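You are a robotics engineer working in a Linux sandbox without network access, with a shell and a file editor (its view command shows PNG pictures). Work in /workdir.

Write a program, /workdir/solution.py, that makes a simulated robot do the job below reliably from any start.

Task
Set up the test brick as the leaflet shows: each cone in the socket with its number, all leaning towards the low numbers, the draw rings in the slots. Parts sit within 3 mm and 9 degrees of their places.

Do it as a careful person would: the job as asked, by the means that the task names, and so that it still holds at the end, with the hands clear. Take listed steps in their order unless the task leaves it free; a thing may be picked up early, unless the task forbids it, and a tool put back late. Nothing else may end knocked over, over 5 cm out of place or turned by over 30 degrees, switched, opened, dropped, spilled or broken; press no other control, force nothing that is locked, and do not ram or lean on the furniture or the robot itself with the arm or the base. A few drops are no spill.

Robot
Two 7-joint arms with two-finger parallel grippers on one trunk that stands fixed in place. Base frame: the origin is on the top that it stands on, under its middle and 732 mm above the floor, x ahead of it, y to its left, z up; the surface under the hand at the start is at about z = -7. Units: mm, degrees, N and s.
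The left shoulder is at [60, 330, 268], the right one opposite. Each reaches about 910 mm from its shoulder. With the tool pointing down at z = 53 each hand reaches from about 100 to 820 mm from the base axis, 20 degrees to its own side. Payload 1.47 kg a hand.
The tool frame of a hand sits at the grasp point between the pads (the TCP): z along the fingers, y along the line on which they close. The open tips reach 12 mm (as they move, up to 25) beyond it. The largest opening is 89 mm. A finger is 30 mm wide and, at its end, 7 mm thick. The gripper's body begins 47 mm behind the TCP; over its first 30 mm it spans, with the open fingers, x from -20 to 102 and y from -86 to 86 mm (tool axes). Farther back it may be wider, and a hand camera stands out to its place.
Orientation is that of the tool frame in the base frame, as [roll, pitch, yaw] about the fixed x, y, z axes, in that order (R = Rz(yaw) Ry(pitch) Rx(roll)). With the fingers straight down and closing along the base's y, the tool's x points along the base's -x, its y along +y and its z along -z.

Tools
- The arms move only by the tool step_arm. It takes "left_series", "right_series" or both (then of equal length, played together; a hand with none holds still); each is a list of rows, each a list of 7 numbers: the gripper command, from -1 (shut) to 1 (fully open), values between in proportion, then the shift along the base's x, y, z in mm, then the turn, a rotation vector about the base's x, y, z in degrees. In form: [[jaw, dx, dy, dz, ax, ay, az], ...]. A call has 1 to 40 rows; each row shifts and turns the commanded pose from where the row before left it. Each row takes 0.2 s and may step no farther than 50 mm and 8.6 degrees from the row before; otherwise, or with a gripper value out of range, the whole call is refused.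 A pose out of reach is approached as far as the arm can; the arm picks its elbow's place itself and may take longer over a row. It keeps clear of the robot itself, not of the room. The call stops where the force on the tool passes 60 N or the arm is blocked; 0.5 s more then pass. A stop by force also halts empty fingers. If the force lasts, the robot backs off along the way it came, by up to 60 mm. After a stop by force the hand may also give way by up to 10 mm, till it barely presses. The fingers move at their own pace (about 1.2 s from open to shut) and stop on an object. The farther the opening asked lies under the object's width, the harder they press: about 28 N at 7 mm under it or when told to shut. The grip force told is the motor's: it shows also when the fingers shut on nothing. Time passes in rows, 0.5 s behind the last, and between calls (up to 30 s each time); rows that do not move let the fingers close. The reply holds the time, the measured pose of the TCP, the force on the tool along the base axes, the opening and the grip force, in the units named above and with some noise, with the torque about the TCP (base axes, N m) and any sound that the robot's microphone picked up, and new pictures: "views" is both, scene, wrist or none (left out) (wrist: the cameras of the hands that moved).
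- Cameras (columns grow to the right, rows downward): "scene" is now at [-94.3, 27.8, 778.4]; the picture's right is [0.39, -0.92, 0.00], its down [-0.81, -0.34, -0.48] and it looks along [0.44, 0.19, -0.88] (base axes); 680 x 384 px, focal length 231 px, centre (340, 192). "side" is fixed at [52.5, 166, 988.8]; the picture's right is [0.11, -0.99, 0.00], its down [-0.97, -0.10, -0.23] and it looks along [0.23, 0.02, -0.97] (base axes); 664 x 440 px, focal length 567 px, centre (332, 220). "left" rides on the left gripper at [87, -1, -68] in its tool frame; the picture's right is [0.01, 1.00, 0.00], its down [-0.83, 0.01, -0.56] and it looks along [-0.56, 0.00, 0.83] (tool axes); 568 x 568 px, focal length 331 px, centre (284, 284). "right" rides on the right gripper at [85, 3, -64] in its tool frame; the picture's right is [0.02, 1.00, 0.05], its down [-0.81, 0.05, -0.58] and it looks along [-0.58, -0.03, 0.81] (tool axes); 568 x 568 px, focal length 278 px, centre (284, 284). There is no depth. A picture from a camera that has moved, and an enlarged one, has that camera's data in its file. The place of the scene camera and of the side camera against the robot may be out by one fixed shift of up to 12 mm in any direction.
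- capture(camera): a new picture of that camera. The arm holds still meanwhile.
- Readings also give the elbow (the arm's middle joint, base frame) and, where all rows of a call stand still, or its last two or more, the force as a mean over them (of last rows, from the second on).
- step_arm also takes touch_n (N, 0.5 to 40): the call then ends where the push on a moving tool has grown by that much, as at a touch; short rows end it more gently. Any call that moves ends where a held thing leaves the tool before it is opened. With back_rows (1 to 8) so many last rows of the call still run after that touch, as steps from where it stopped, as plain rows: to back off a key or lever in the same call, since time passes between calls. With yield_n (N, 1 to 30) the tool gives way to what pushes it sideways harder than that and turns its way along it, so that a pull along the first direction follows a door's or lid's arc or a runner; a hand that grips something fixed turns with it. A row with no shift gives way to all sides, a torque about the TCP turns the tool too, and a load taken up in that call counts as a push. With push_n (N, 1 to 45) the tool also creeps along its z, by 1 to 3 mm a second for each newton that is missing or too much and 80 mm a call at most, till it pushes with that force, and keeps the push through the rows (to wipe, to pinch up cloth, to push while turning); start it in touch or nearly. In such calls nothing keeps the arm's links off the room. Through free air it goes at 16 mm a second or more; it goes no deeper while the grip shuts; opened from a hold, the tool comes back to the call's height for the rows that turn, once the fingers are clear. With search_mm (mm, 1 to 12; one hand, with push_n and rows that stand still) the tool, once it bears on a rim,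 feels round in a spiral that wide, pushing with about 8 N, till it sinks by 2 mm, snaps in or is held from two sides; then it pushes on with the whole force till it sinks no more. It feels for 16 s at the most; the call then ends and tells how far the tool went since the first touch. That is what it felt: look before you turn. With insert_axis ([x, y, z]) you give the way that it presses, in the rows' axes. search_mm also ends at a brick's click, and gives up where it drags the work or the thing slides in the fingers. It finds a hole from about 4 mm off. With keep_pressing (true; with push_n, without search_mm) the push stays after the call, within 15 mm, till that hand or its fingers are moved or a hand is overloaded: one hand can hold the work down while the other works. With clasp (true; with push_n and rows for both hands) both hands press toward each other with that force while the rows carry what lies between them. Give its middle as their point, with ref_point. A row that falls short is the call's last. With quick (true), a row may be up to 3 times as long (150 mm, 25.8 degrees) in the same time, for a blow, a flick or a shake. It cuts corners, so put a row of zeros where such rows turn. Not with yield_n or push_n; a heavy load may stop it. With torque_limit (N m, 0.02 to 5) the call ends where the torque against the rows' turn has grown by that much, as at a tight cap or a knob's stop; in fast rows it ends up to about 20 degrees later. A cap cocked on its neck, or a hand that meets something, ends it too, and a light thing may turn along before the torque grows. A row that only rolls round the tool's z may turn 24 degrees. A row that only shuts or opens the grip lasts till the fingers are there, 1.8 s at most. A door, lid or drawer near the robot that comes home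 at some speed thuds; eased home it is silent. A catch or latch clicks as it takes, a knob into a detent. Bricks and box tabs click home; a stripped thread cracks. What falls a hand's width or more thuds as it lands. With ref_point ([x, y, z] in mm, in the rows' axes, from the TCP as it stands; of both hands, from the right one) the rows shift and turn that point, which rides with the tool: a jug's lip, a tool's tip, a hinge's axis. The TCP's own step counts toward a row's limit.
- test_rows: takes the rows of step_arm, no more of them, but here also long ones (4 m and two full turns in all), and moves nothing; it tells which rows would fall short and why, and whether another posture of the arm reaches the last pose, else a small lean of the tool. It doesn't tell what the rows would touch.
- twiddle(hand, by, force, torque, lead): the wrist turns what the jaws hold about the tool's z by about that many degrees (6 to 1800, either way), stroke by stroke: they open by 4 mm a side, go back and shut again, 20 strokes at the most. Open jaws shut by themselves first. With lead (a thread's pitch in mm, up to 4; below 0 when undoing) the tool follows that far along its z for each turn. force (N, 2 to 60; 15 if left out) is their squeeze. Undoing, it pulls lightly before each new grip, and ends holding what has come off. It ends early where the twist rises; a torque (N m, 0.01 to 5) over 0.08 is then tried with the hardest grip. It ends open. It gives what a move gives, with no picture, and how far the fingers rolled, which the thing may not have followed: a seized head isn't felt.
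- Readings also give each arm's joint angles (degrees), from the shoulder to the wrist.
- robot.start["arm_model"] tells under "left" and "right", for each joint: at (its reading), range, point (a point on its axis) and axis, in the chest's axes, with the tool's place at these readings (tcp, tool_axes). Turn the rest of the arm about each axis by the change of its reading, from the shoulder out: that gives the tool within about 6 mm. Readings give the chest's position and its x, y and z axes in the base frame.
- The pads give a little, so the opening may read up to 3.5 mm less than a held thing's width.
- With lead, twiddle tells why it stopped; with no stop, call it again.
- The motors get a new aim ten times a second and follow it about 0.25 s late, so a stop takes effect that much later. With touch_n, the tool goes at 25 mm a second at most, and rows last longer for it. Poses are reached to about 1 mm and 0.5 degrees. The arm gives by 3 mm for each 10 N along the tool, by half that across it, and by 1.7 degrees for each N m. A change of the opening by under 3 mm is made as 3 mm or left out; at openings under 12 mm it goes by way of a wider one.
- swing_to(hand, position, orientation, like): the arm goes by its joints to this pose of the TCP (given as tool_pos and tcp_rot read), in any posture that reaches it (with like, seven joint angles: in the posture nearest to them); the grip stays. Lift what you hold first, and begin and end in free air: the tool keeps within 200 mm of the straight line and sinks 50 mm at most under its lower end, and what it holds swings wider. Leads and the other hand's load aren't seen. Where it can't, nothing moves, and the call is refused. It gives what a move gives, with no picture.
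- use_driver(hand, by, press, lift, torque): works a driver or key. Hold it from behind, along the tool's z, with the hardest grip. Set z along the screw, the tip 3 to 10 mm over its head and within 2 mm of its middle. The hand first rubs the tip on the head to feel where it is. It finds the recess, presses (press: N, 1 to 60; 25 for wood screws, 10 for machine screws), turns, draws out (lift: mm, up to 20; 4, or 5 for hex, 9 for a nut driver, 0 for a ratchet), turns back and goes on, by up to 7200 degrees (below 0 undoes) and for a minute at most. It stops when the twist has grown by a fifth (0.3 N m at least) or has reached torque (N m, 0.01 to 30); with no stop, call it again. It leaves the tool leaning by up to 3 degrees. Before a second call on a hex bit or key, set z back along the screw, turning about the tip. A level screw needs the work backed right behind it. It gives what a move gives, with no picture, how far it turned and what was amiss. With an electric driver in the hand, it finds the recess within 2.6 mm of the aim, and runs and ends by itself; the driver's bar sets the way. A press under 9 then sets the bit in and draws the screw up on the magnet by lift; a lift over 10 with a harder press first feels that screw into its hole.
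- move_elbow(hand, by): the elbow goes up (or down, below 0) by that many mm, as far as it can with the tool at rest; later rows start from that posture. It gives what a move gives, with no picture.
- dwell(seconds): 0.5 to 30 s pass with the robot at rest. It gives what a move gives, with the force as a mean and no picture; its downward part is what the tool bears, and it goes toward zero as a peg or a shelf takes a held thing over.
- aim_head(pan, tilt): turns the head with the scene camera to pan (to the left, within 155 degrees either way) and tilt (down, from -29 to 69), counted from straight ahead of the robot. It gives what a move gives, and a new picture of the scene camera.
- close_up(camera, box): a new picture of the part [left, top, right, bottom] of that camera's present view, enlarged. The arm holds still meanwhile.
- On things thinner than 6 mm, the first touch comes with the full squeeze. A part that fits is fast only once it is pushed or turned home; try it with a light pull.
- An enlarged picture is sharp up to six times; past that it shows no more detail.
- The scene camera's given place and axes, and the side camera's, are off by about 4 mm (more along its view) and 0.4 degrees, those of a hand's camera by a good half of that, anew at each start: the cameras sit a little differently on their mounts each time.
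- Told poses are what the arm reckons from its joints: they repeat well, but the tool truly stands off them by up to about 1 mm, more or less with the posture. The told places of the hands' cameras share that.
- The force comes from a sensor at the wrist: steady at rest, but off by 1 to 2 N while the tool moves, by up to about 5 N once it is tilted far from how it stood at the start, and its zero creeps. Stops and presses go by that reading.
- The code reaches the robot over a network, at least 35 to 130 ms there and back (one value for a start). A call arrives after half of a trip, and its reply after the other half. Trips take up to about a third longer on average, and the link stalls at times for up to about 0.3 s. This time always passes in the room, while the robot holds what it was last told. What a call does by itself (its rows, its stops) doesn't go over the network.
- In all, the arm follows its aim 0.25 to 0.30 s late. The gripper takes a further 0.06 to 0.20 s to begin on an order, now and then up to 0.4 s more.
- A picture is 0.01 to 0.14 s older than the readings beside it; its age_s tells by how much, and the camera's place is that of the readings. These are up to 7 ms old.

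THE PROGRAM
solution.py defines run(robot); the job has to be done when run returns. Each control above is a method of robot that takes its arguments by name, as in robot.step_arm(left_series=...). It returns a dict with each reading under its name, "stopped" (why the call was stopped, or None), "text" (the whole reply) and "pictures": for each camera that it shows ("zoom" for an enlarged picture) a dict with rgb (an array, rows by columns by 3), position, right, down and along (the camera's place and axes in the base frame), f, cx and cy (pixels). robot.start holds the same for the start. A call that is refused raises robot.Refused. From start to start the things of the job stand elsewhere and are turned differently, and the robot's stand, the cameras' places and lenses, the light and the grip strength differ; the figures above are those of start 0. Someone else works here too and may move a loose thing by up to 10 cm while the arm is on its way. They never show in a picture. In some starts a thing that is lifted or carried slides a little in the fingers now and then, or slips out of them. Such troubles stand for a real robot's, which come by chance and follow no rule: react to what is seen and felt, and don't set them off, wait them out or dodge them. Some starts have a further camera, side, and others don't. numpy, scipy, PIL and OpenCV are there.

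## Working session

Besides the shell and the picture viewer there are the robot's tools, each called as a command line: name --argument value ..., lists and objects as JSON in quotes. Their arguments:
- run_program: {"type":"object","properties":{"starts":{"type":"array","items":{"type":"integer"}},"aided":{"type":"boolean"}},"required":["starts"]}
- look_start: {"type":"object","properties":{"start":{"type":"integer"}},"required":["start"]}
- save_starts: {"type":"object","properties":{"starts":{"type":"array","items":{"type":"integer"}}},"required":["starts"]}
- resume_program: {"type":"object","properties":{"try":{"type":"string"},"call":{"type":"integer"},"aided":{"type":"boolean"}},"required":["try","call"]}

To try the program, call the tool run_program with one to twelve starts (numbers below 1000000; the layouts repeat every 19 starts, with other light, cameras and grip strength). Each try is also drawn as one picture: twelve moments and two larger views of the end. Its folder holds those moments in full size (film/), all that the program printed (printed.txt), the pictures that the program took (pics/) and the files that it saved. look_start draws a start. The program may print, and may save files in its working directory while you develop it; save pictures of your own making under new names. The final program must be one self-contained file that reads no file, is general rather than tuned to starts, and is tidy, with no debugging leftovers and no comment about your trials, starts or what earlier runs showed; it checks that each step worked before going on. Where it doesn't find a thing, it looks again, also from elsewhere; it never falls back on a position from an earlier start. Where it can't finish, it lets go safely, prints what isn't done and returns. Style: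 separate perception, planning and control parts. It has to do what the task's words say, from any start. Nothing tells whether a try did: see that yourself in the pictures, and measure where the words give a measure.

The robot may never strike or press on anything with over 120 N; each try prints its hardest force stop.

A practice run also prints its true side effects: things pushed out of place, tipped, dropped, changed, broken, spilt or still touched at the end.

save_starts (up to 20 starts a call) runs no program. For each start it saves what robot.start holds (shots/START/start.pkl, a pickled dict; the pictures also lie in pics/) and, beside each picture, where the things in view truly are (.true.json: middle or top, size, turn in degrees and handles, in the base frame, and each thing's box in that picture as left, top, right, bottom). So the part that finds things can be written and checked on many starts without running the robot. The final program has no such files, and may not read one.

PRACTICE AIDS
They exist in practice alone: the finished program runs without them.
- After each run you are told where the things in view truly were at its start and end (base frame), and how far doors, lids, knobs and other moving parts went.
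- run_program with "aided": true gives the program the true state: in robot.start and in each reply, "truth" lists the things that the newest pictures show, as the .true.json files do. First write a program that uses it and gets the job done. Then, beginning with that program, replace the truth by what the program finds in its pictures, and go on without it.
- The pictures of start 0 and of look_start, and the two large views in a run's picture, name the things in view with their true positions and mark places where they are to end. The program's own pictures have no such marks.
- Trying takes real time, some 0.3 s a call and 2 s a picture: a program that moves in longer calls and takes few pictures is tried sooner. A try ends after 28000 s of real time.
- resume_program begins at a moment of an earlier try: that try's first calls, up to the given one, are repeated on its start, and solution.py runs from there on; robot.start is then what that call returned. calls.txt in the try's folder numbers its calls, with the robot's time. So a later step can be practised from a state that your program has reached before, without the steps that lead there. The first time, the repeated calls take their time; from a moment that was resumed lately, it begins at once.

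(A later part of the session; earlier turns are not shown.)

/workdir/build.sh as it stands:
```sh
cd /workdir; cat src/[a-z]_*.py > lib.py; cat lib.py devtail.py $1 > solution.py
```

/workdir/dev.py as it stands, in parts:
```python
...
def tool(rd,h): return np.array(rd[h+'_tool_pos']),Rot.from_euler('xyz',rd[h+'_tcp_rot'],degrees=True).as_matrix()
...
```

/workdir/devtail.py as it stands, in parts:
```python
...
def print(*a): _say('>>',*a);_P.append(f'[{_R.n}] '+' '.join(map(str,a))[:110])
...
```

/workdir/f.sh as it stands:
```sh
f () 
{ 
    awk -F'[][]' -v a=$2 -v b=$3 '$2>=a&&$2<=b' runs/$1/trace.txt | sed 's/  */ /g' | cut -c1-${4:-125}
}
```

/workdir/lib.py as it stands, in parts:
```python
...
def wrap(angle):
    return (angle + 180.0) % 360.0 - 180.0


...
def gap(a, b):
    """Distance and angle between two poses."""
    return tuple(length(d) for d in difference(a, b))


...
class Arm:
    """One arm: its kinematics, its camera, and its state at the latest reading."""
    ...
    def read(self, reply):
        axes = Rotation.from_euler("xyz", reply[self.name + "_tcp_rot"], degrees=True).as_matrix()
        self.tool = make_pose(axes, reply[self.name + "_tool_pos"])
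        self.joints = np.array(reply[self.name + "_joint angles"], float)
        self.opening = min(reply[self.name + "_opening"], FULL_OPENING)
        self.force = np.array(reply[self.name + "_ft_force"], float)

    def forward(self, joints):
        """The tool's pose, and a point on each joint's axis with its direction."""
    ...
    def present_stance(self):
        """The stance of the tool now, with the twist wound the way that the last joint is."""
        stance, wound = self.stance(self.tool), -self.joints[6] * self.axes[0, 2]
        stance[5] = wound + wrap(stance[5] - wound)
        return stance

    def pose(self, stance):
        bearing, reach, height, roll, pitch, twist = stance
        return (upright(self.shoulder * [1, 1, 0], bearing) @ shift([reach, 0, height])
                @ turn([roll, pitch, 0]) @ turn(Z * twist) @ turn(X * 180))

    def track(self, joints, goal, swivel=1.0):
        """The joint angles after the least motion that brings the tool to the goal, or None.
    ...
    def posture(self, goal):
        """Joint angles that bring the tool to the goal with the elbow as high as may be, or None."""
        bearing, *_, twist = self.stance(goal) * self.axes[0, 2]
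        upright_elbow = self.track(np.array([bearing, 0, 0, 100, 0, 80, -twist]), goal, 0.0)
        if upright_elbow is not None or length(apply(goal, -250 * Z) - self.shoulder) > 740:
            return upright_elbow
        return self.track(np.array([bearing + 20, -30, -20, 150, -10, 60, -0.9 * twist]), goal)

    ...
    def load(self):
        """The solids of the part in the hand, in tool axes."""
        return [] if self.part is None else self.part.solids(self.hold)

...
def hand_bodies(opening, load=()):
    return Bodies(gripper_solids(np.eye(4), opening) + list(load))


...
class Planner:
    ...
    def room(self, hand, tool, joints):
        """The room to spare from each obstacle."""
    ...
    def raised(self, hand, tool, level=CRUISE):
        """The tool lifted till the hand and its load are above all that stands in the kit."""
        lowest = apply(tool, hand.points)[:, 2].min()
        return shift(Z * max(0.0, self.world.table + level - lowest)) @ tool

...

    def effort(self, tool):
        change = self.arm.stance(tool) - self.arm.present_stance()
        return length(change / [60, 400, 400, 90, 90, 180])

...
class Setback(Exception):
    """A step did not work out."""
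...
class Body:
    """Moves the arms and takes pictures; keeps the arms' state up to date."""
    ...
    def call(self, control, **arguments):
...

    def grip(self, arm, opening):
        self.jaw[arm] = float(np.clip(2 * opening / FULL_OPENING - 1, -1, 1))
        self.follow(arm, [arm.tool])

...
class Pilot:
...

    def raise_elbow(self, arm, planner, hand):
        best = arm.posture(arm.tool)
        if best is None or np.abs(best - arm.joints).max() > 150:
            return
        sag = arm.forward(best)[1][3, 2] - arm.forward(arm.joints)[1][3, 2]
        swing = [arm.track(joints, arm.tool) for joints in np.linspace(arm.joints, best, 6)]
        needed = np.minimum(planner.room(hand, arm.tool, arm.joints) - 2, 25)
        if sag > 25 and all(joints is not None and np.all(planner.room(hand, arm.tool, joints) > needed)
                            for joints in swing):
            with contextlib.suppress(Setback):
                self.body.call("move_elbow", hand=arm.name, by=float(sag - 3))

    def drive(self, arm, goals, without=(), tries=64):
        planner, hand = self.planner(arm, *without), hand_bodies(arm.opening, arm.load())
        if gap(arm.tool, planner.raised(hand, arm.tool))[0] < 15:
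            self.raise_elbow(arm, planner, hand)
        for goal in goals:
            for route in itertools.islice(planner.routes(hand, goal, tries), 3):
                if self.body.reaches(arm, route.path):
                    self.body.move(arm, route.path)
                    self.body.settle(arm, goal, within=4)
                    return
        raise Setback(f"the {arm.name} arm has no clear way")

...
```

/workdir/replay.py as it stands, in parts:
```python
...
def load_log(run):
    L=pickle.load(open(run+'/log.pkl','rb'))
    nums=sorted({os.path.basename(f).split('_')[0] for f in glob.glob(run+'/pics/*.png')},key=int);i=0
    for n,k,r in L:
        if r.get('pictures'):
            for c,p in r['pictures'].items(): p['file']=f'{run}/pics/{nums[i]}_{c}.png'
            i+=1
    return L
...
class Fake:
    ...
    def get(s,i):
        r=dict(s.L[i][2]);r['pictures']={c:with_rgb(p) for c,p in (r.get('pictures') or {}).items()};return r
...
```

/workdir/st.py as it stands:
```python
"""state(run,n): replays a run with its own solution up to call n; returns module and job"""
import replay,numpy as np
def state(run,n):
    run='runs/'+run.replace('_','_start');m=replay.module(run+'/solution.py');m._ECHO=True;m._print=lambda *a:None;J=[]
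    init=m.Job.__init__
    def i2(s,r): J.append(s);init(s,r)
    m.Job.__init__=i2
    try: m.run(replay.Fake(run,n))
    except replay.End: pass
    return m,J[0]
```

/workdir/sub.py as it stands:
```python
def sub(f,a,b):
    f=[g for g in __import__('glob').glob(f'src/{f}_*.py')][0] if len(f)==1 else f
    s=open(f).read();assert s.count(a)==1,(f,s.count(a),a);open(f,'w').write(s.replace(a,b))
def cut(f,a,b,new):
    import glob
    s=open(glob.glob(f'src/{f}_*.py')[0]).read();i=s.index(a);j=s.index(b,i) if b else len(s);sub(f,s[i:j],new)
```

```bash
cd /workdir && export OMP_NUM_THREADS=1 && (timeout 560 python ev.py find_blocks '013_start[345][0-389]' '' 0.58 > a.txt 2>&1 &) ; . ./f.sh; f 013_start55 24 48 150; cat > t36.py <<'E'
from st import *
m,j=state('013_55',36);globals().update({k:v for k,v in vars(m).items() if k!='print' and k[0]!='_'})
for a in j.body.arms: print(a.name,a.present_stance(),a.joints,a in j.pilot.parked)
L=replay.load_log('runs/013_start55')
for i,(n,k,r) in enumerate(L[:40]): print(i,n,[x for x in k if 'series' in x or x=='hand'],[x+str(r[x])[:200] for x in r if 'short' in x],end=' | ')
E
python t36.py
```

```text
[24] track_block fit_block holder 0.75 [ 147.3 -101.1 10.6] yaw 22.0 tilt 0.0 ERR [ 0.3 -1.1 1.6] 0.0 t0
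[25] hole 0.95 [407. 32. 16.] [ 72.7 -104.8 46.6] yaw -10.9 tilt 0.0 ERR [0.7 0.2 1.6] 1.1 t0
[25] hole 0.96 [429. -28. -39.] [136.3 -76.2 46.8] yaw -4.6 tilt 0.0 ERR [ 0.3 -0.2 1.8] 0.4 t0
[25] hole 0.94 [392. -36. 22.] [203.2 -49.1 46.6] yaw 80.5 tilt 0.0 ERR [ 0.2 -1.1 1.6] 0.5 t0
[25] hole 0.95 [413. 8. 73.] [ 116.2 -142.8 46.7] yaw 82.1 tilt 0.0 ERR [0.2 0.2 1.7] 0.1 t0
[25] hole 0.88 [489. -4. 2.] [ 193.5 -109.2 46.8] yaw -112.6 tilt 0.0 ERR [-0.5 -0.2 1.8] 0.4 t0
[29] track_block fit_block holder 0.74 [147.6 -99.9 10.6] yaw 22.1 tilt 0.0 ERR [0.6 0.1 1.6] 0.1 t0
[30] hole 0.94 [413. 37. 17.] [ 72.8 -104.3 46.7] yaw -13.5 tilt 0.0 ERR [0.8 0.7 1.7] -1.5 t0
[30] hole 0.90 [414. -25. -36.] [136.1 -75.6 46.7] yaw -6.5 tilt 0.0 ERR [0.1 0.4 1.7] -1.5 t0
[30] hole 0.93 [422. -35. 23.] [202.8 -48.3 46.7] yaw 80.6 tilt 0.0 ERR [-0.2 -0.3 1.7] 0.6 t0
[30] hole 0.95 [438. 9. 70.] [ 115.9 -142.1 46.8] yaw 80.7 tilt 0.0 ERR [-0.1 0.9 1.8] -1.3 t0
[30] hole 0.87 [490. -0. 7.] [ 194.9 -109.9 46.7] yaw -114.7 tilt 0.0 ERR [ 0.9 -0.9 1.7] -1.7 t0
[31] blobs [[240, 172], [262, 174], [272, 157]]
[32] blobs [[473, 204], [525, 97], [335, 187]]
[32] spot_part find_part ring 0.82 [ 598.8 -166.6 29. ] yaw -150.6 tilt 0.0 ERR [-12.2 -2.6 1. ] -1.6 t0
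[32] blobs [[262, 174], [272, 157]]
[33] blobs [[340, 198], [393, 91]]
[33] spot_part find_part ring 0.78 [ 524.9 -225.9 29.1] yaw -20.2 tilt 0.0 ERR [-11.1 -0.9 1.1] 0.8 t0
[33] blobs [[272, 157]]
[34] blobs [[337, 193]]
[34] spot_part find_part ring 0.85 [ 577.7 -305.4 29. ] yaw 52.9 tilt 0.0 ERR [-11.3 -0.4 1. ] -2.1 t0
[34] CHOOSE cone 8 right 3.66 0.30 11.65 [ 89.4 226.5 68.4 -13.8 2.3 -131. ] [ 49.6 436.4 82.2 -12.6 -6.2 -95.6]
[35] grip 31.65 32.00 [0. 0.3 0. ]
[36] >> the right arm has no clear way
[40] track_block fit_block holder 0.82 [ 146.7 -100. 10.6] yaw 22.1 tilt 0.0 ERR [-0.3 -0. 1.6] 0.1 t0
[41] align fit_block holder 0.80 [ 147.3 -100.2 10.4] yaw 22.1 tilt 0.0 ERR [ 0.3 -0.2 1.4] 0.1 t0
[41] recognise fit_part cone 0.98 [ 72.6 -104.4 46.5] yaw -12.3 tilt 0.3 ERR [0.6 0.6 1.5] -0.3 t0
[41] CHOOSE cone 8 right 4.76 0.00 11.65 [ 88.5 222.4 68.8 -4.9 -5.7 -130.8] [ 48.9 436. 82.7 -0.6 -7.3 -94.2]
[42] grip 31.65 32.00 [-0.2 -0.1 -0.2]
[42] >> the right arm has no clear way
[45] track_block fit_block holder 0.82 [ 147.3 -100.3 10.4] yaw 22.1 tilt 0.0 ERR [ 0.3 -0.3 1.4] 0.1 t0
[46] align fit_block holder 0.82 [ 147.6 -100.4 10.2] yaw 22.2 tilt 0.0 ERR [ 0.6 -0.4 1.2] 0.2 t0
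[46] recognise fit_part cone 0.99 [ 72.9 -104.6 46.3] yaw -12.3 tilt 0.2 ERR [0.9 0.4 1.3] -0.3 t0
[46] CHOOSE cone 8 right 4.82 0.00 11.70 [ 87.6 226.3 67.6 -4.8 0.8 170.1] [ 48.8 441.2 81.6 -4.4 -2. -154.1]
[47] grip 31.70 32.00 [-0.1 -0.1 0. ]
[47] >> the right arm has no clear way
left [-25.  500.  449.1   0.   -0.1   0.2] [ 15.4  11.   11.8  66.7  -2.3 102.5   1.6] True
right [ 75.5 279.5 190.4  -1.9   2.2  44.7] [ 175.3   83.6 -123.2  147.7   55.1  101.2  -98.2] False
0 start [] [] | 1 capture [] [] | 2 close_up [] [] | 3 close_up [] [] | 4 test_rows ['left_series'] [] | 5 step_arm ['left_series'] [] | 6 test_rows ['right_series'] [] | 7 step_arm ['right_series'] [] | 8 capture [] [] | 9 close_up [] [] | 10 close_up [] [] | 11 test_rows ['right_series'] [] | 12 step_arm ['right_series'] [] | 13 capture [] [] | 14 close_up [] [] | 15 close_up [] [] | 16 test_rows ['right_series'] [] | 17 step_arm ['right_series'] [] | 18 capture [] [] | 19 close_up [] [] | 20 close_up [] [] | 21 move_elbow ['hand'] [] | 22 test_rows ['right_series'] [] | 23 step_arm ['right_series'] [] | 24 capture [] [] | 25 close_up [] [] | 26 move_elbow ['hand'] [] | 27 test_rows ['right_series'] [] | 28 step_arm ['right_series'] [] | 29 capture [] [] | 30 close_up [] [] | 31 capture [] [] | 32 close_up [] [] | 33 close_up [] [] | 34 close_up [] [] | 35 step_arm ['right_series'] [] | 36 move_elbow ['hand'] [] | 37 move_elbow ['hand'] [] | 38 test_rows ['right_series'] [] | 39 step_arm ['right_series'] [] | 
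```

View /workdir/runs/013_start55/film.png

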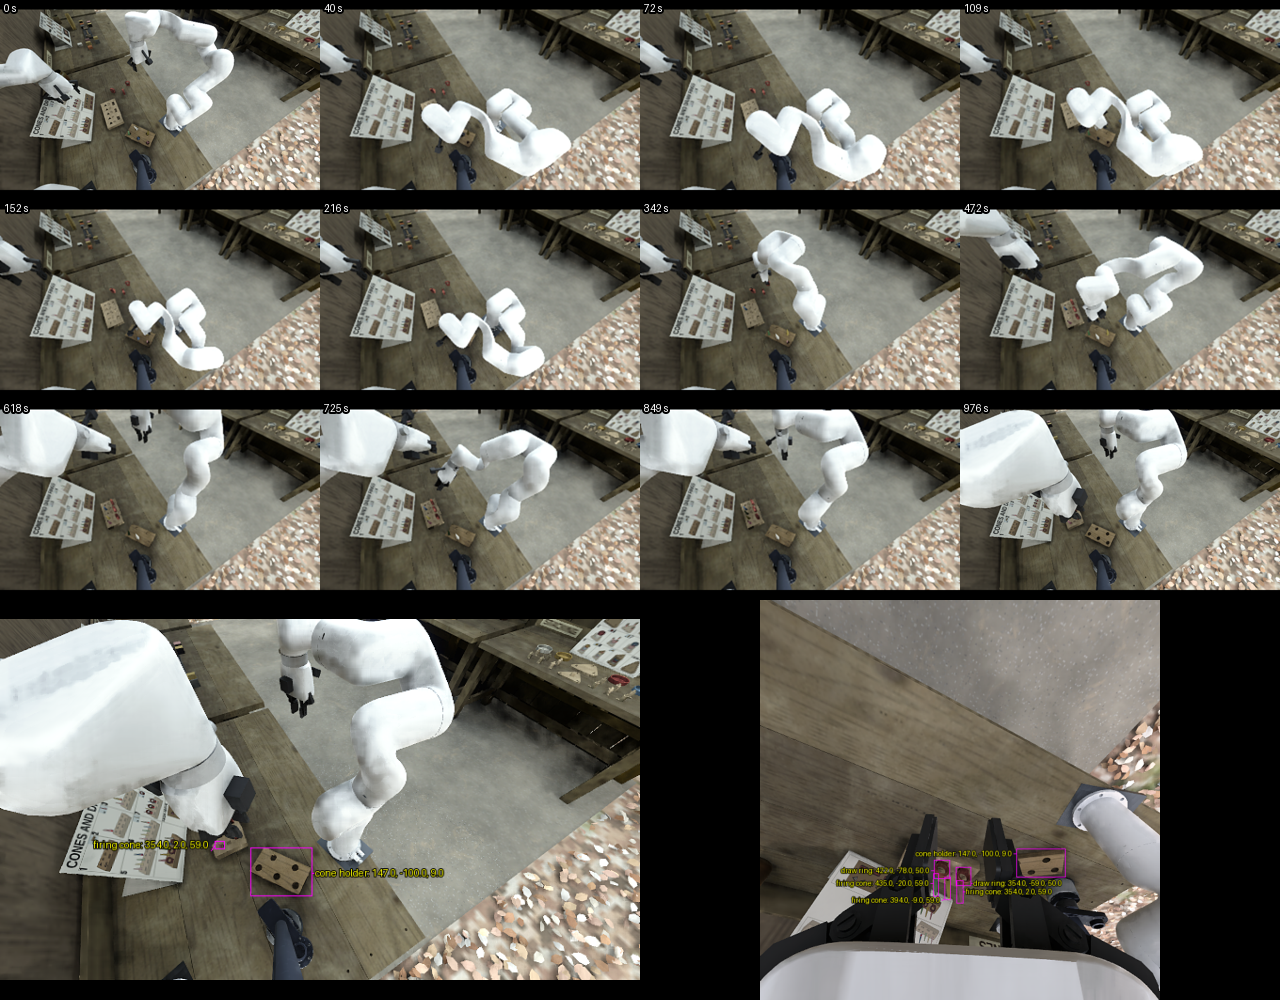

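```bash
cd /workdir && export OMP_NUM_THREADS=1 && cat > t37.py <<'E'
import replay,sys,numpy as np
from lib import *
np.set_printoptions(precision=0,suppress=True,linewidth=170)
L=replay.load_log('runs/'+sys.argv[1].replace('_','_start'));h=sys.argv[2];a=Arm(h,L[0][2])
for i,(n,k,r) in enumerate(L):
    if int(sys.argv[3])<=i<=int(sys.argv[4]) and (n in('move_elbow','start','swing_to') or n=='step_arm' and h+'_series' in k):
        if 'refused' in r: print(i,n,r);continue
        a.read(r);print(i,n,k.get('by',len(k.get(h+'_series',[]))),a.present_stance(),a.joints,r[h+'_elbow'][2],a.posture(a.tool))
E
python t37.py 013_55 right 0 66; grep -n '>>' runs/013_start55/trace.txt | cut -d: -f2- | awk '{printf "%s %s %s; ",$1,$3,$4}'; cat a.txt
```

```text
0 start 0 [ -5. 335. 315.   0.   0. 185.] [  71.  -54.  -48.  126.  -37.   95. -146.] 467.9 [ -5. -28.   0. 129.   0.  79. 175.]
7 step_arm 11 [ 43. 458. 198.  -3.  -0.  97.] [100.  -1. -55. 123.  -5.  57. -93.] 562.0 [ 45.  -1.   0. 123.  -4.  57. -93.]
12 step_arm 20 [ 33. 500. 197.   2.   3. -33.] [ 95.  23. -70. 109.  25.  68.  15.] 530.1 [ 33.   9.   0. 111.   2.  63.  32.]
17 step_arm 14 [  34.  425.  198.    2.   -2. -134.] [ 127.   42. -106.  128.   45.   71.   99.] 496.9 [ 34.  -8.   0. 131.   2.  55. 132.]
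21 move_elbow 65.33517189410293 [  34.  426.  198.    2.   -2. -134.] [ 153.   15. -122.  131.   18.   57.  120.] 558.0 [ 34.  -8.   0. 131.   2.  55. 132.]
23 step_arm 14 [ 59. 256. 191.   3.   2. -59.] [ 170.   72. -129.  153.   48.   92.   11.] 392.0 [ 57. -41.   0. 158.   3.  65.  56.]
26 move_elbow 127.90967805090611 [ 59. 255. 191.   3.   2. -59.] [ 175.   66. -131.  154.   44.   88.   15.] 417.2 [ 57. -41.   0. 158.   3.  66.  56.]
28 step_arm 17 [ 76. 280. 191.  -2.   2.  45.] [ 175.   84. -123.  148.   55.  101.  -98.] 329.0 [ 77. -35.   0. 154.  -2.  63. -42.]
35 step_arm 1 [ 76. 279. 190.  -2.   2.  45.] [ 175.   84. -123.  148.   55.  101.  -98.] 329.0 [ 77. -35.   0. 154.  -2.  63. -42.]
36 move_elbow 206.8173858433163 [ 76. 279. 190.  -2.   2.  45.] [ 175.   84. -123.  148.   55.  101.  -98.] 329.0 [ 77. -35.   0. 154.  -2.  63. -42.]
37 move_elbow 206.8173858433163 [ 76. 279. 190.  -2.   2.  45.] [ 175.   84. -123.  148.   55.  101.  -98.] 329.0 [ 77. -35.   0. 154.  -2.  63. -42.]
39 step_arm 3 [ 88. 272. 218.  -1.   3.  12.] [ 175.   94. -129.  143.   56.  117.  -75.] 278.1 [ 88. -37.   0. 151.  -1.  70. -11.]
42 step_arm 1 [ 88. 272. 218.  -1.   3.  12.] [ 175.   94. -129.  143.   56.  117.  -75.] 279.0 [ 88. -37.   0. 151.  -1.  70. -12.]
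44 step_arm 1 [ 88. 272. 218.  -1.   3.  12.] [ 176.   95. -130.  144.   56.  117.  -75.] 275.9 [ 89. -38.   0. 151.  -1.  69. -11.]
47 step_arm 1 [ 88. 272. 218.  -1.   3.  12.] [ 176.   95. -130.  144.   56.  117.  -75.] 277.1 [ 89. -38.   0. 151.  -1.  69. -11.]
49 step_arm 1 [ 88. 271. 218.  -1.   3.  12.] [ 174.   96. -130.  143.   56.  119.  -76.] 269.9 [ 88. -37.   0. 151.  -1.  70. -12.]
52 step_arm 1 [ 88. 271. 217.  -1.   3.  12.] [ 174.   96. -130.  143.   56.  119.  -76.] 270.0 [ 88. -37.   0. 151.  -1.  70. -12.]
53 move_elbow 259.8792729644272 [ 88. 271. 217.  -1.   3.  12.] [ 175.   95. -129.  143.   56.  118.  -76.] 276.1 [ 88. -37.   0. 151.  -1.  70. -12.]
54 move_elbow 253.85783227662318 [ 88. 271. 217.  -1.   3.  12.] [ 175.   95. -129.  143.   56.  118.  -76.] 275.0 [ 88. -37.   0. 151.  -1.  70. -12.]
56 step_arm 1 [ 88. 271. 217.  -1.   3.  12.] [ 174.   96. -130.  143.   56.  118.  -76.] 271.9 [ 88. -38.   0. 151.  -1.  70. -12.]
59 step_arm 1 [ 88. 271. 217.  -1.   3.  12.] [ 174.   96. -130.  143.   56.  118.  -76.] 271.9 [ 88. -37.   0. 151.  -1.  70. -12.]
60 move_elbow 257.82036852510794 [ 88. 271. 217.  -1.   3.  12.] [ 175.   94. -129.  143.   56.  117.  -75.] 277.9 [ 88. -37.   0. 151.  -1.  70. -12.]
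62 step_arm 1 [ 88. 271. 217.  -1.   3.  12.] [ 175.   95. -129.  143.   56.  117.  -75.] 277.9 [ 88. -37.   0. 151.  -1.  70. -12.]
65 step_arm 1 [ 88. 271. 217.  -1.   3.  13.] [ 175.   95. -129.  143.   56.  117.  -75.] 277.9 [ 88. -38.   0. 151.  -1.  69. -12.]
66 move_elbow 251.60816260742297 [ 88. 271. 217.  -1.   3.  13.] [ 175.   95. -129.  143.   56.  117.  -75.] 277.9 [ 88. -38.   0. 151.  -1.  69. -12.]
[36] the right; [42] the right; [47] the right; [53] the right; [60] the right; [66] the right; [73] the right; [79] the right; [92] the right; [94] the right; [95] the right; [110] the right; [129] the right; [130] the right; [130] the right; [135] the right; [141] the right; [157] the right; [159] the right; [160] the right; [161] the right; [162] the right; [163] the right; [208] the right; [209] the right; [209] the right; [234] the right; [236] the right; [236] the right; [367] the right; [399] the right; [408] the right; [417] the right; [426] the right; [435] the right; [444] the right; [453] the right; [462] the right; [465] the left; [476] the right; [485] the right; [494] the right; [503] the right; [512] the right; [521] the right; [530] the right; [565] the right; [574] the right; [583] the right; [592] the right; [601] the right; [610] the right; [619] the right; [628] the right; [648] the left; [649] the left; [649] the left; [665] the right; [672] the left; [707] All cones; 
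```

```bash
cd /workdir && grep -l swing_to *.py src_v1/* runs/*/calls.txt; grep -n swing_to e*.py | head; cat t27.py; export OMP_NUM_THREADS=1; python t27.py 013; python t27.py 012; cat a.txt
```

```text
t37.py
import pickle,glob,numpy as np,sys
np.set_printoptions(precision=0,suppress=True,linewidth=200)
for f in sorted(glob.glob(f'runs/{sys.argv[1]}*/log.pkl')):
    L=pickle.load(open(f,'rb'));J=np.array([r[h+'_joint angles'] for _,_,r in L for h in('left','right') if h+'_joint angles' in r])
    sh=[(i,[l for l in r['text'].split('\n') if 'short' in l][0][:200]) for i,(n,k,r) in enumerate(L) if 'short' in r.get('text','')]
    print(f[5:-8],J.min(0),J.max(0),len(sh),sh[:1])
print(L[0][2]['arm_model']['right']['range'])
013_start39 [-139.  -57.    4.   90.  -66.   27. -164.] [ 42.  59. 142. 177.  41. 102. 149.] 0 []
013_start42 [ -54.  -60.  -79.   65.  -34.   30. -131.] [ 86.  43.  88. 174.  58. 104. 143.] 0 []
013_start48 [ -67.  -69.  -67.   66.  -45.   22. -142.] [ 62.  23.  36. 181.  43. 105. 143.] 0 []
013_start50 [ -30.  -45.  -51.   65.  -27.   28. -158.] [ 74.  29.  46. 168.  20. 104. 146.] 0 []
013_start51 [ -18.  -22.  -32.   30.  -37.   13. -158.] [ 62.  76.  12. 129.  62. 103. 119.] 0 []
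013_start53 [ -33.  -46.  -80.   61.  -37.   20. -166.] [101.  45.  38. 174.  23. 103. 157.] 0 []
013_start55 [ -14.  -66. -138.   66.  -42.   35. -158.] [176. 118.  52. 171.  83. 127. 165.] 9 [(122, 'right hand out of reach, approached as far as the arm can: row 11 (row 11: joint 1, 2 at its end (1 is at the shoulder); short by 4.0 mm and 0.0 degrees)')]
013_start56 [ -99.  -74.  -48.   47.  -26.   24. -142.] [ 52.  16. 125. 172.  49. 115. 147.] 0 []
[[-175.0, 175.0], [-116.0, 118.0], [-175.0, 175.0], [-3.0, 181.0], [-175.0, 175.0], [-95.0, 178.0], [-175.0, 175.0]]
012_start19 [ -44.  -52.  -42.   66.  -25.   24. -172.] [ 61.  26.  42. 176.  20. 103. 152.] 0 []
012_start20 [ -54.  -49.   -8.   95.  -27.   27. -162.] [ 40.  30.  73. 170.  37. 102. 138.] 0 []
012_start21 [ -37.  -51. -108.   71.  -48.   28. -145.] [128.  52.  32. 174.  46. 102. 160.] 0 []
012_start22 [ -75.  -70.  -28.   66.  -26.   27. -154.] [ 64.  50.  49. 177.  22.  84. 148.] 0 []
012_start32 [  -7.  -28. -107.   27.  -47.    7. -158.] [176.  86.  15. 142.  73.  99. 136.] 0 []
012_start36 [ -52.  -78.   -8.   67.  -30.   30. -170.] [ 65.  32.  65. 173.  50. 102. 147.] 0 []
[[-175.0, 175.0], [-116.0, 118.0], [-175.0, 175.0], [-3.0, 181.0], [-175.0, 175.0], [-95.0, 178.0], [-175.0, 175.0]]
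```

```bash
cd /workdir && sh build.sh && cat lib.py > solution.py && cat >> solution.py <<'E'

def run(robot):
    np.set_printoptions(precision=1,suppress=True,linewidth=200)
    body=Body(robot);a=body.arms[1];T=a.tool.copy()
    best=a.posture(T);best[6]=a.joints[6]+wrap(best[6]-a.joints[6]);j0=a.joints.copy()
    def sw(like,T):
        try:
            r=body.call('swing_to',hand='right',position=T[:3,3].tolist(),orientation=Rotation.from_matrix(T[:3,:3]).as_euler('xyz',degrees=True).tolist(),like=[float(x) for x in like])
            print(like,a.joints,np.array(gap(a.tool,T)),r['t'],r['stopped'],[l for l in r['text'].split('\n') if not l.startswith(('left','right','chest','head','t:'))])
        except Setback as e: print(like,e)
    sw(a.track((j0+best)/2,T),T)
    sw(a.track(np.clip(best,a.low,a.high),T),T)
    T=a.pose([-5,400,315,0,0,90]);best=a.posture(T)
    sw(best,T)
    sw(a.track(best+[60,10,-60,0,0,0,0],T),T)
    sw(best,T)
    sw(a.track(best+[120,50,-130,0,0,0,0],T),T)
    sw(best,T)
    sw(best,T)
    T=a.pose([-5,400,315,0,0,-160]);best=a.posture(T)
    sw(best,T)
E
```

```text
(no output)
```

run_program --starts '[55]' --aided true

```text
start 55: the program ran to its end; ended at 23 s after 9 calls; force stops 0; side effects: none; picture: runs/017_start55/film.png
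truly, at the start (base frame, mm): firing cone middle [72.0, -105.0, 45.0], turned -12.0 degrees; firing cone middle [116.0, -143.0, 45.0], turned 82.0 degrees; firing cone middle [203.0, -48.0, 45.0], turned 80.0 degrees; firing cone middle [136.0, -76.0, 45.0], turned -5.0 degrees; firing cone middle [194.0, -109.0, 45.0], turned -113.0 degrees; draw ring middle [589.0, -305.0, 28.0], turned 55.0 degrees; draw ring middle [536.0, -225.0, 28.0], turned 159.0 degrees; draw ring middle [611.0, -164.0, 28.0], turned -149.0 degrees; leaflet middle [575.0, 148.0, 131.0], turned -30.0 degrees; test brick middle [429.0, -46.0, 16.0], turned -15.0 degrees
truly, at the end (base frame, mm): firing cone middle [72.0, -105.0, 45.0], turned -12.0 degrees; firing cone middle [116.0, -143.0, 45.0], turned 82.0 degrees; firing cone middle [203.0, -48.0, 45.0], turned 80.0 degrees; firing cone middle [136.0, -76.0, 45.0], turned -5.0 degrees; firing cone middle [194.0, -109.0, 45.0], turned -113.0 degrees; draw ring middle [589.0, -305.0, 28.0], turned 55.0 degrees; draw ring middle [536.0, -225.0, 28.0], turned 159.0 degrees; draw ring middle [611.0, -164.0, 28.0], turned -149.0 degrees; leaflet middle [575.0, 148.0, 131.0], turned -30.0 degrees; test brick middle [429.0, -46.0, 16.0], turned -15.0 degrees
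[  35.2  -33.8  -30.1  128.5  -16.4   81.9 -168.2] [  35.2  -33.8  -30.1  128.5  -16.5   81.8 -168.1] [0.3 0.1] 1.6 None []
[  20.1  -30.2  -19.3  128.9   -9.7   80.  -175. ] [  20.2  -30.1  -19.3  128.9   -9.7   79.9 -175. ] [0.6 0. ] 2.7 None []
[ -5.  -15.4   0.  118.6   0.   76.8 -90. ] [ -4.9 -15.4   0.1 118.5  -0.2  76.8 -89.6] [0.4 0.3] 5.1 None []
[ 56.9 -27.  -50.  117.7 -20.6  81.  -71.4] [ 54.4 -25.8 -48.4 118.  -19.4  80.2 -72.5] [0.7 0.2] 7.1 None []
[ -5.  -15.4   0.  118.6   0.   76.8 -90. ] [ -5.4 -15.4   0.4 118.6   0.   76.7 -90.1] [0.4 0.2] 9.2 None []
[ 124.3   22.1 -137.6  118.1   15.    78.9 -103.5] [ 119.    24.1 -133.9  118.    17.5   79.8 -105.7] [0.6 0.1] 12.9 None []
[ -5.  -15.4   0.  118.6   0.   76.8 -90. ] [ -5.3 -15.1   0.2 118.3   0.1  77.  -90. ] [0.7 0.2] 16.5 None []
[ -5.  -15.4   0.  118.6   0.   76.8 -90. ] [ -5.3 -15.2   0.2 118.3   0.1  77.1 -90. ] [0.2 0.2] 17.3 None []
[ -5.  -15.4   0.  118.6   0.   76.8 160. ] [ -7.8 -15.4   2.5 118.7   0.7  76.7 159.2] [0.7 0.2] 23.0 None []
```

```bash
cd /workdir && export OMP_NUM_THREADS=1 && python - <<'E'
from sub import *
cut('g','    def raise_elbow','        for goal in goals:','''    def drive(self, arm, goals, without=(), tries=64):
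        """Takes the hand to the first of the goals to which there is a clear way."""
        planner, hand = self.planner(arm, *without), hand_bodies(arm.opening, arm.load())
        if gap(arm.tool, planner.raised(hand, arm.tool))[0] < 15:
            with contextlib.suppress(Setback):
                self.body.swing(arm, planner.straightening(hand))
''')
sub('g','''    def grip(self, arm, opening):''','''    def swing(self, arm, postures):
        """Takes the arm through these joint angles, all of which leave the tool where it is."""
        position = arm.tool[:3, 3].tolist()
        angles = Rotation.from_matrix(arm.tool[:3, :3]).as_euler("xyz", degrees=True).tolist()
        for joints in postures:
            reply = self.call("swing_to", hand=arm.name, position=position, orientation=angles,
                              like=joints.tolist())
            if reply["stopped"]:
                raise Setback(reply["stopped"])

    def grip(self, arm, opening):''')
sub('f','''    def effort(self, tool):''','''    def straightening(self, hand):
        """Postures by which an elbow that has sagged sideways comes up, as far as there is room."""
        arm, best = self.arm, self.arm.posture(self.arm.tool)
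        if best is None or np.abs(best - arm.joints)[:3].max() < 25:
            return []
        best[6] = np.clip(arm.joints[6] + wrap(best[6] - arm.joints[6]), arm.low[6], arm.high[6])
        needed = np.minimum(self.room(hand, arm.forward(arm.joints)[0], arm.joints) - 3, 20)
        postures = [arm.joints]
        for guess in np.linspace(arm.joints, best, int(np.abs(best - arm.joints).max() / 45) + 2)[1:]:
            joints = arm.track(guess, arm.tool)
            if joints is None or any(np.any(self.room(hand, arm.forward(passing)[0], passing) < needed)
                                     for passing in np.linspace(postures[-1], joints, 6)):
                break
            postures.append(joints)
        return postures[1:]

    def effort(self, tool):''')
E
sh build.sh; cat a.txt
```

```text
(no output)
```

run_program --starts '[55,51,64,76,77,80,73,94]' --aided true

```text
start 55: the program ran to its end; ended at 561 s after 365 calls; force stops 1, the hardest at 60 N; side effects: none; picture: runs/018_start55/film.png
truly, at the start (base frame, mm): firing cone middle [72.0, -105.0, 45.0], turned -12.0 degrees; firing cone middle [116.0, -143.0, 45.0], turned 82.0 degrees; firing cone middle [203.0, -48.0, 45.0], turned 80.0 degrees; firing cone middle [136.0, -76.0, 45.0], turned -5.0 degrees; firing cone middle [194.0, -109.0, 45.0], turned -113.0 degrees; draw ring middle [589.0, -305.0, 28.0], turned 55.0 degrees; draw ring middle [536.0, -225.0, 28.0], turned 159.0 degrees; draw ring middle [611.0, -164.0, 28.0], turned -149.0 degrees; leaflet middle [575.0, 148.0, 131.0], turned -30.0 degrees; test brick middle [429.0, -46.0, 16.0], turned -15.0 degrees
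truly, at the end (base frame, mm): firing cone middle [357.0, 10.0, 59.0], turned -14.0 degrees; firing cone middle [399.0, 0.0, 59.0], turned -14.0 degrees; firing cone middle [439.0, -10.0, 59.0], turned -14.0 degrees; firing cone middle [480.0, -21.0, 59.0], turned -14.0 degrees; firing cone middle [521.0, -31.0, 59.0], turned -14.0 degrees; draw ring middle [494.0, -85.0, 50.0], turned -14.0 degrees; draw ring middle [425.0, -68.0, 50.0], turned 166.0 degrees; draw ring middle [358.0, -50.0, 50.0], turned 166.0 degrees; leaflet middle [575.0, 148.0, 131.0], turned -30.0 degrees
[233] ring 2 does not go in
[263] ring 2 does not go in
[288] stopped in row 1 (right hand): the force on the tool passed its limit at 60 N (the readings are from after the
[365] All cones and rings sit in the brick.
cpu 56

start 51: the program ran to its end; ended at 369 s after 312 calls; force stops 0; side effects: none; picture: runs/018_start51/film.png
truly, at the start (base frame, mm): firing cone middle [248.0, 46.0, 44.0], turned -97.0 degrees; firing cone middle [392.0, 60.0, 44.0], turned -60.0 degrees; firing cone middle [280.0, -6.0, 44.0], turned -144.0 degrees; firing cone middle [367.0, 6.0, 44.0], turned 152.0 degrees; firing cone middle [321.0, 54.0, 44.0], turned 26.0 degrees; draw ring middle [913.0, -162.0, 26.0], turned 74.0 degrees; draw ring middle [541.0, 66.0, 26.0], turned -160.0 degrees; draw ring middle [812.0, -157.0, 26.0], turned -118.0 degrees; cone holder middle [323.0, 28.0, 7.0], turned 6.0 degrees; leaflet middle [685.0, 204.0, 136.0], turned -15.0 degrees; test brick middle [611.0, -128.0, 14.0], turned 37.0 degrees
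truly, at the end (base frame, mm): firing cone middle [527.0, -160.0, 58.0], turned 37.0 degrees; firing cone middle [560.0, -135.0, 58.0], turned 37.0 degrees; firing cone middle [594.0, -109.0, 58.0], turned 37.0 degrees; firing cone middle [628.0, -83.0, 58.0], turned 37.0 degrees; firing cone middle [660.0, -57.0, 58.0], turned 37.0 degrees; draw ring middle [575.0, -197.0, 49.0], turned -142.0 degrees; draw ring middle [631.0, -155.0, 49.0], turned -143.0 degrees; draw ring middle [840.0, -113.0, 19.0], turned -101.0 degrees; leaflet middle [685.0, 204.0, 136.0], turned -15.0 degrees
[215] ring 3 slipped out of the fingers
[219] there is no way to take ring 3
[224] there is no way to take ring 3
[228] there is no way to take ring 3
[232] there is no way to take ring 3
[236] there is no way to take ring 3
(17)
[312] Not done: ring 3.
cpu 67

start 64: the program ran to its end; ended at 352 s after 261 calls; force stops 0; side effects: none; picture: runs/018_start64/film.png
truly, at the start (base frame, mm): firing cone middle [328.0, 570.0, 37.0], turned 23.0 degrees; firing cone middle [328.0, 499.0, 37.0], turned 26.0 degrees; firing cone middle [332.0, 431.0, 37.0], turned 84.0 degrees; firing cone middle [277.0, 458.0, 37.0], turned 154.0 degrees; firing cone middle [278.0, 537.0, 37.0], turned -122.0 degrees; draw ring middle [144.0, 233.0, 20.0], turned -169.0 degrees; draw ring middle [559.0, 7.0, 20.0], turned 22.0 degrees; draw ring middle [477.0, -2.0, 20.0], turned 37.0 degrees; test brick middle [314.0, 232.0, 8.0], turned -99.0 degrees; brush jar middle [655.0, -180.0, 60.0], turned -158.0 degrees; leaflet middle [546.0, 378.0, 135.0], turned -81.0 degrees; cone holder middle [303.0, 498.0, 2.0], turned -89.0 degrees
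truly, at the end (base frame, mm): firing cone middle [351.0, 309.0, 50.0], turned -99.0 degrees; firing cone middle [345.0, 269.0, 50.0], turned -99.0 degrees; firing cone middle [339.0, 229.0, 50.0], turned -99.0 degrees; firing cone middle [333.0, 190.0, 50.0], turned -99.0 degrees; firing cone middle [327.0, 150.0, 50.0], turned -99.0 degrees; draw ring middle [294.0, 303.0, 41.0], turned 81.0 degrees; draw ring middle [273.0, 170.0, 41.0], turned 81.0 degrees; draw ring middle [283.0, 236.0, 41.0], turned 81.0 degrees; brush jar middle [655.0, -180.0, 60.0], turned -158.0 degrees
[261] All cones and rings sit in the brick.
cpu 49

start 76: the program ran to its end; ended at 324 s after 248 calls; force stops 0; side effects: none; picture: runs/018_start76/film.png
truly, at the start (base frame, mm): firing cone middle [342.0, 445.0, 38.0], turned 35.0 degrees; firing cone middle [401.0, 444.0, 38.0], turned 9.0 degrees; firing cone middle [322.0, 315.0, 38.0], turned 41.0 degrees; firing cone middle [294.0, 371.0, 38.0], turned -14.0 degrees; firing cone middle [359.0, 380.0, 38.0], turned -120.0 degrees; draw ring middle [411.0, 247.0, 21.0], turned -5.0 degrees; draw ring middle [192.0, -4.0, 21.0], turned 97.0 degrees; draw ring middle [353.0, 32.0, 21.0], turned -73.0 degrees; leaflet middle [564.0, 125.0, 122.0], turned -92.0 degrees; cone holder middle [338.0, 395.0, 2.0], turned -123.0 degrees; test brick middle [256.0, 150.0, 9.0], turned -100.0 degrees
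truly, at the end (base frame, mm): firing cone middle [296.0, 230.0, 52.0], turned -100.0 degrees; firing cone middle [289.0, 190.0, 52.0], turned -101.0 degrees; firing cone middle [281.0, 149.0, 52.0], turned -100.0 degrees; firing cone middle [274.0, 107.0, 52.0], turned -100.0 degrees; firing cone middle [267.0, 67.0, 52.0], turned -101.0 degrees; draw ring middle [211.0, 90.0, 42.0], turned 80.0 degrees; draw ring middle [236.0, 226.0, 42.0], turned 80.0 degrees; draw ring middle [224.0, 158.0, 42.0], turned -100.0 degrees; leaflet middle [564.0, 125.0, 122.0], turned -92.0 degrees; brush jar middle [465.0, -392.0, 59.0], turned 134.0 degrees
[248] All cones and rings sit in the brick.
cpu 42

start 77: the program ran to its end; ended at 339 s after 264 calls; force stops 0; side effects: none; picture: runs/018_start77/film.png
truly, at the start (base frame, mm): firing cone middle [233.0, -84.0, 42.0], turned -94.0 degrees; firing cone middle [215.0, -18.0, 42.0], turned -135.0 degrees; firing cone middle [198.0, -138.0, 42.0], turned -66.0 degrees; firing cone middle [251.0, -149.0, 42.0], turned -141.0 degrees; firing cone middle [176.0, -55.0, 42.0], turned -166.0 degrees; draw ring middle [318.0, -262.0, 25.0], turned 178.0 degrees; draw ring middle [602.0, -474.0, 25.0], turned 73.0 degrees; draw ring middle [444.0, -347.0, 25.0], turned 44.0 degrees; leaflet middle [635.0, -24.0, 136.0], turned -41.0 degrees; test brick middle [470.0, -156.0, 14.0], turned -47.0 degrees; cone holder middle [211.0, -90.0, 7.0], turned -74.0 degrees
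truly, at the end (base frame, mm): firing cone middle [435.0, -79.0, 55.0], turned -48.0 degrees; firing cone middle [462.0, -108.0, 55.0], turned -48.0 degrees; firing cone middle [489.0, -137.0, 55.0], turned -48.0 degrees; firing cone middle [516.0, -167.0, 55.0], turned -48.0 degrees; firing cone middle [543.0, -197.0, 55.0], turned -48.0 degrees; draw ring middle [493.0, -226.0, 46.0], turned 132.0 degrees; draw ring middle [448.0, -176.0, 46.0], turned 133.0 degrees; draw ring middle [403.0, -127.0, 46.0], turned 132.0 degrees; leaflet middle [635.0, -24.0, 136.0], turned -41.0 degrees
[264] All cones and rings sit in the brick.
cpu 52

start 80: the program ran to its end; ended at 322 s after 259 calls; force stops 0; side effects: none; picture: runs/018_start80/film.png
truly, at the start (base frame, mm): firing cone middle [111.0, -94.0, 43.0], turned -123.0 degrees; firing cone middle [225.0, -42.0, 43.0], turned -44.0 degrees; firing cone middle [199.0, -91.0, 43.0], turned -21.0 degrees; firing cone middle [87.0, -44.0, 43.0], turned -142.0 degrees; firing cone middle [155.0, -43.0, 43.0], turned -36.0 degrees; draw ring middle [597.0, -500.0, 26.0], turned 153.0 degrees; draw ring middle [242.0, -289.0, 26.0], turned -66.0 degrees; draw ring middle [541.0, -318.0, 26.0], turned -74.0 degrees; leaflet middle [566.0, -12.0, 142.0], turned -40.0 degrees; test brick middle [379.0, -228.0, 15.0], turned -40.0 degrees; cone holder middle [157.0, -67.0, 8.0], turned 0.0 degrees
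truly, at the end (base frame, mm): firing cone middle [336.0, -155.0, 56.0], turned -40.0 degrees; firing cone middle [366.0, -181.0, 56.0], turned -40.0 degrees; firing cone middle [398.0, -207.0, 56.0], turned -40.0 degrees; firing cone middle [428.0, -233.0, 56.0], turned -40.0 degrees; firing cone middle [459.0, -259.0, 56.0], turned -40.0 degrees; draw ring middle [362.0, -251.0, 47.0], turned 140.0 degrees; draw ring middle [311.0, -208.0, 47.0], turned -40.0 degrees; draw ring middle [414.0, -294.0, 47.0], turned -40.0 degrees; leaflet middle [566.0, -12.0, 142.0], turned -40.0 degrees
[259] All cones and rings sit in the brick.
cpu 51

start 73: the program ran to its end; ended at 315 s after 257 calls; force stops 0; side effects: none; picture: runs/018_start73/film.png
truly, at the start (base frame, mm): firing cone middle [575.0, 190.0, 37.0], turned -33.0 degrees; firing cone middle [517.0, 143.0, 37.0], turned 28.0 degrees; firing cone middle [629.0, 229.0, 37.0], turned 152.0 degrees; firing cone middle [508.0, 201.0, 37.0], turned -55.0 degrees; firing cone middle [573.0, 253.0, 37.0], turned -170.0 degrees; draw ring middle [107.0, 101.0, 20.0], turned -141.0 degrees; draw ring middle [282.0, -49.0, 20.0], turned 47.0 degrees; draw ring middle [155.0, -5.0, 20.0], turned -3.0 degrees; leaflet middle [502.0, -105.0, 120.0], turned -133.0 degrees; cone holder middle [558.0, 207.0, 2.0], turned -141.0 degrees; test brick middle [274.0, 135.0, 9.0], turned -133.0 degrees
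truly, at the end (base frame, mm): firing cone middle [348.0, 178.0, 50.0], turned -134.0 degrees; firing cone middle [321.0, 149.0, 50.0], turned -133.0 degrees; firing cone middle [293.0, 120.0, 50.0], turned -133.0 degrees; firing cone middle [266.0, 90.0, 50.0], turned -132.0 degrees; firing cone middle [239.0, 61.0, 50.0], turned -133.0 degrees; draw ring middle [206.0, 107.0, 41.0], turned -132.0 degrees; draw ring middle [251.0, 156.0, 41.0], turned 48.0 degrees; draw ring middle [297.0, 206.0, 41.0], turned 48.0 degrees; leaflet middle [502.0, -105.0, 120.0], turned -133.0 degrees
[257] All cones and rings sit in the brick.
cpu 51

start 94: the program ran to its end; ended at 372 s after 264 calls; force stops 0; side effects: none; picture: runs/018_start94/film.png
truly, at the start (base frame, mm): firing cone middle [322.0, 403.0, 41.0], turned -96.0 degrees; firing cone middle [345.0, 344.0, 41.0], turned 16.0 degrees; firing cone middle [446.0, 452.0, 41.0], turned 144.0 degrees; firing cone middle [388.0, 467.0, 41.0], turned 33.0 degrees; firing cone middle [392.0, 401.0, 41.0], turned -15.0 degrees; draw ring middle [86.0, -175.0, 22.0], turned 82.0 degrees; draw ring middle [179.0, -14.0, 22.0], turned 158.0 degrees; draw ring middle [129.0, 186.0, 22.0], turned -114.0 degrees; leaflet middle [541.0, -12.0, 135.0], turned -134.0 degrees; cone holder middle [373.0, 417.0, 3.0], turned -134.0 degrees; test brick middle [333.0, 155.0, 10.0], turned -137.0 degrees
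truly, at the end (base frame, mm): firing cone middle [417.0, 196.0, 55.0], turned -138.0 degrees; firing cone middle [385.0, 166.0, 55.0], turned -137.0 degrees; firing cone middle [354.0, 137.0, 55.0], turned -137.0 degrees; firing cone middle [322.0, 107.0, 55.0], turned -137.0 degrees; firing cone middle [289.0, 77.0, 55.0], turned -137.0 degrees; draw ring middle [257.0, 132.0, 45.0], turned 43.0 degrees; draw ring middle [364.0, 229.0, 45.0], turned -137.0 degrees; draw ring middle [310.0, 180.0, 45.0], turned 43.0 degrees
[264] All cones and rings sit in the brick.
cpu 45
```

```bash
cd /workdir && . ./f.sh; f 018_start55 203 236 170 | grep -v 'align\|track_b'; echo ...; f 018_start55 275 290 170| grep -v 'align\|track_b'; echo; f 018_start51 203 220 150; cat a.txt; cat odd.py
```

```text
[203] settle [ 0.3 -0.2 0.4 0.1 -0.1 0.2]
[204] grip 0.00 14.80 [ 0.6 -0.3 -0.4]
[209] see_hold fit_part ring 0.71 [426.2 -75.9 180. ] yaw 164.3 tilt 0.3 ERR [-0.8 -0.9 16. ] 0.3 t0
[209] see_hold fit_part ring 0.73 [426. -75.5 180.4] yaw 163.3 tilt 2.1 ERR [-1. -0.5 16.4] -0.7 t0
[209] hold [ 1.2 0.8 -0.1 -0.3 2.3 1.5] 14.80
[211] see_hold fit_part ring 0.79 [424.9 -74.1 78.1] yaw 165.6 tilt 0.6 ERR [-0.1 -0.1 16.1] -0.4 t3
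[211] hold [ 0.2 -0.8 -0.8 0.3 0. -0.8] 14.80
[216] TOUCH True [ 0.5 0.6 23.3 0. -0.3 -0.1] [ 0.2 -0.5 0.4] 
[217] TOUCH False [ 0.2 3.2 -0.2 0.1 -0.4 -1. ] [-1.7 0.8 7.7] ['the right tool went since the first touch: [-0.3, 3.1, -0.1]']
[219] see_hold fit_part ring 0.78 [425. -76.1 74.4] yaw 165.9 tilt 0.4 ERR [ 1. -0.1 16.4] -0.1 t2
[219] hold [ 0.3 0.1 0.1 0.1 -0.1 -0. ] 14.80
[224] TOUCH True [ 0.6 0.5 23.2 0.1 -0.3 0.1] [ 0.5 -0.4 0.4] 
[225] TOUCH False [ 1.1 3.1 0.1 0. -0.2 -0.8] [-2. 0. 8.] ['the right tool went since the first touch: [0.1, 2.9, -0.1]']
[227] see_hold fit_part ring 0.78 [423.5 -75.9 74.4] yaw 166.1 tilt 0.1 ERR [ 0.5 0.1 16.4] 0.1 t2
[227] hold [ 0.3 -0.1 -0.4 0.1 0.4 -0.1] 14.80
[232] TOUCH True [ 1.1 0.6 23.7 0. -0.4 0. ] [ 0.4 -0.3 0.8] 
[233] TOUCH False [ 0.3 3.4 -0.1 -0.1 -0.2 -0.6] [-1.8 -0.4 8.4] ['the right tool went since the first touch: [-0.2, 2.7, -0.1]']
[233] >> ring 2 does not go in
...
[276] TOUCH True [ 0.9 1. 24.2 -0. -0.3 0.1] [-0.1 -0.3 0.5] 
[277] TOUCH False [ 1.3 3.5 -0.1 0.1 -0.3 -0.6] [-1.2 0.3 5.5] ['the right tool went since the first touch: [0.7, 2.6, -0.1]']
[279] see_hold fit_part ring 0.78 [356.1 -50.3 74.5] yaw -14.4 tilt 0.4 ERR [ 0.1 0.7 17.5] 0.6 t1
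[279] hold [-0. 0. -0.5 0.1 -0.2 0.1] 14.80
[284] TOUCH True [ 1.2 0.8 24.3 -0. -0.3 0. ] [ 0. -0.6 0.7] 
[285] TOUCH False [ 0.3 3.6 0. 0.2 -0.5 -0.9] [-1.2 0.5 5.8] ['the right tool went since the first touch: [-0.3, 3.0, 0.0]']
[287] see_hold fit_part ring 0.78 [356.8 -51.6 76.9] yaw -13.9 tilt 0.2 ERR [-0.2 0.4 19.9] 0.1 t1
[287] hold [-0. -0.1 -2.3 0.1 -0.1 -0.1] 14.80
[288] STOP stopped in row 1 (right hand): the force on the tool passed its limit at 60 N (the readings are from after the stop); the commanded pose is now the measured on
[288] >> stopped in row 1 (right hand): the force on the tool passed its limit at 60 N (the readings are from after the stop); the commanded pose is now the measured one

[204] recognise fit_part ring 0.99 [ 811.8 -157. 25.5] yaw 61.6 tilt 0.0 ERR [-0.2 0. -0.5] -0.4 t0
[207] recognise fit_part ring 0.99 [ 811.8 -157. 25.7] yaw 61.6 tilt 0.0 ERR [-0.2 0. -0.3] -0.4 t0
[211] settle [-0.7 0. -0.4 -0.3 0.1 0.3]
[212] grip 0.00 15.20 [-0.1 -0.2 0. ]
[215] STOP stopped in row 4 (right hand): the held thing left the tool; the commanded pose is now the measured one
[215] >> ring 3 slipped out of the fingers
[218] track_block fit_block brick 0.93 [ 610.9 -127.9 13.7] yaw 37.3 tilt 0.0 ERR [-0.1 1.1 -0.3] 0.3 t0
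[218] blobs [[287, 223]]
[219] blobs [[264, 275]]
[219] spot_part find_part ring 0.81 [ 841.4 -111.6 18.2] yaw 78.6 tilt 77.3 ERR [ 1.4 1.4 -0.8] -0.4 t78
[219] CHOOSE ring 3 - 99
[219] CHOOSE ring 3 - 99
[219] >> there is no way to take ring 3
runs/013_start39 1 test brick 0.6 [-50.1  60.2  -3.2   0.9]
runs/013_start42 1 test brick 0.62 [-67.8  46.6  -4.1   0.1]
runs/013_start48 2 test brick 0.61 [-18.9 -80.7  -0.2  -0.2]
runs/013_start50 1 test brick 0.58 [-14.5  87.2   2.8  -0.1]
runs/013_start50 1 test brick 0.58 [  9.6 -73.2   2.8  -0.7]
block True 51 [0.7 0.7 0.8 0.8 1. ]
block False 196 [0.  0.1 0.3 0.5 0.6]
import sys,glob,re,numpy as np
for f in sorted(glob.glob(f'runs/{sys.argv[1]}*/trace.txt')):
    print('==',f[5:-10]);g=False
    for l in open(f):
        l=re.sub(r'\s+',' ',l.strip());w=l.split(' ')
        v=lambda:np.array(re.findall(r'\[([^\]]*)\]',l)[1].split(),float)
        if len(w)<2: continue
        if w[1]=='gauge': g=True
        if (w[1] in('>>','!','STOP','REFUSED','Traceback') or w[1]=='TOUCH' and not 5.5<v()[2]<8.8 or w[1]=='hold' and np.abs(v()).max()>2.5
            or len(w)>4 and g and (w[2] in('fit_part','find_part') and float(w[4])<(.85 if w[2]=="fit_part" else .72) or w[2]=='fit_block' and float(w[4])<.65) or w[1]=='CHOOSE' and float(w[5])>7 or w[1]=='SEAT' and '[' in l[6:] and (v()[0]>1.6 or v()[1]>4)): print(l[:420 if w[1]=="TOUCH" else 170])
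```

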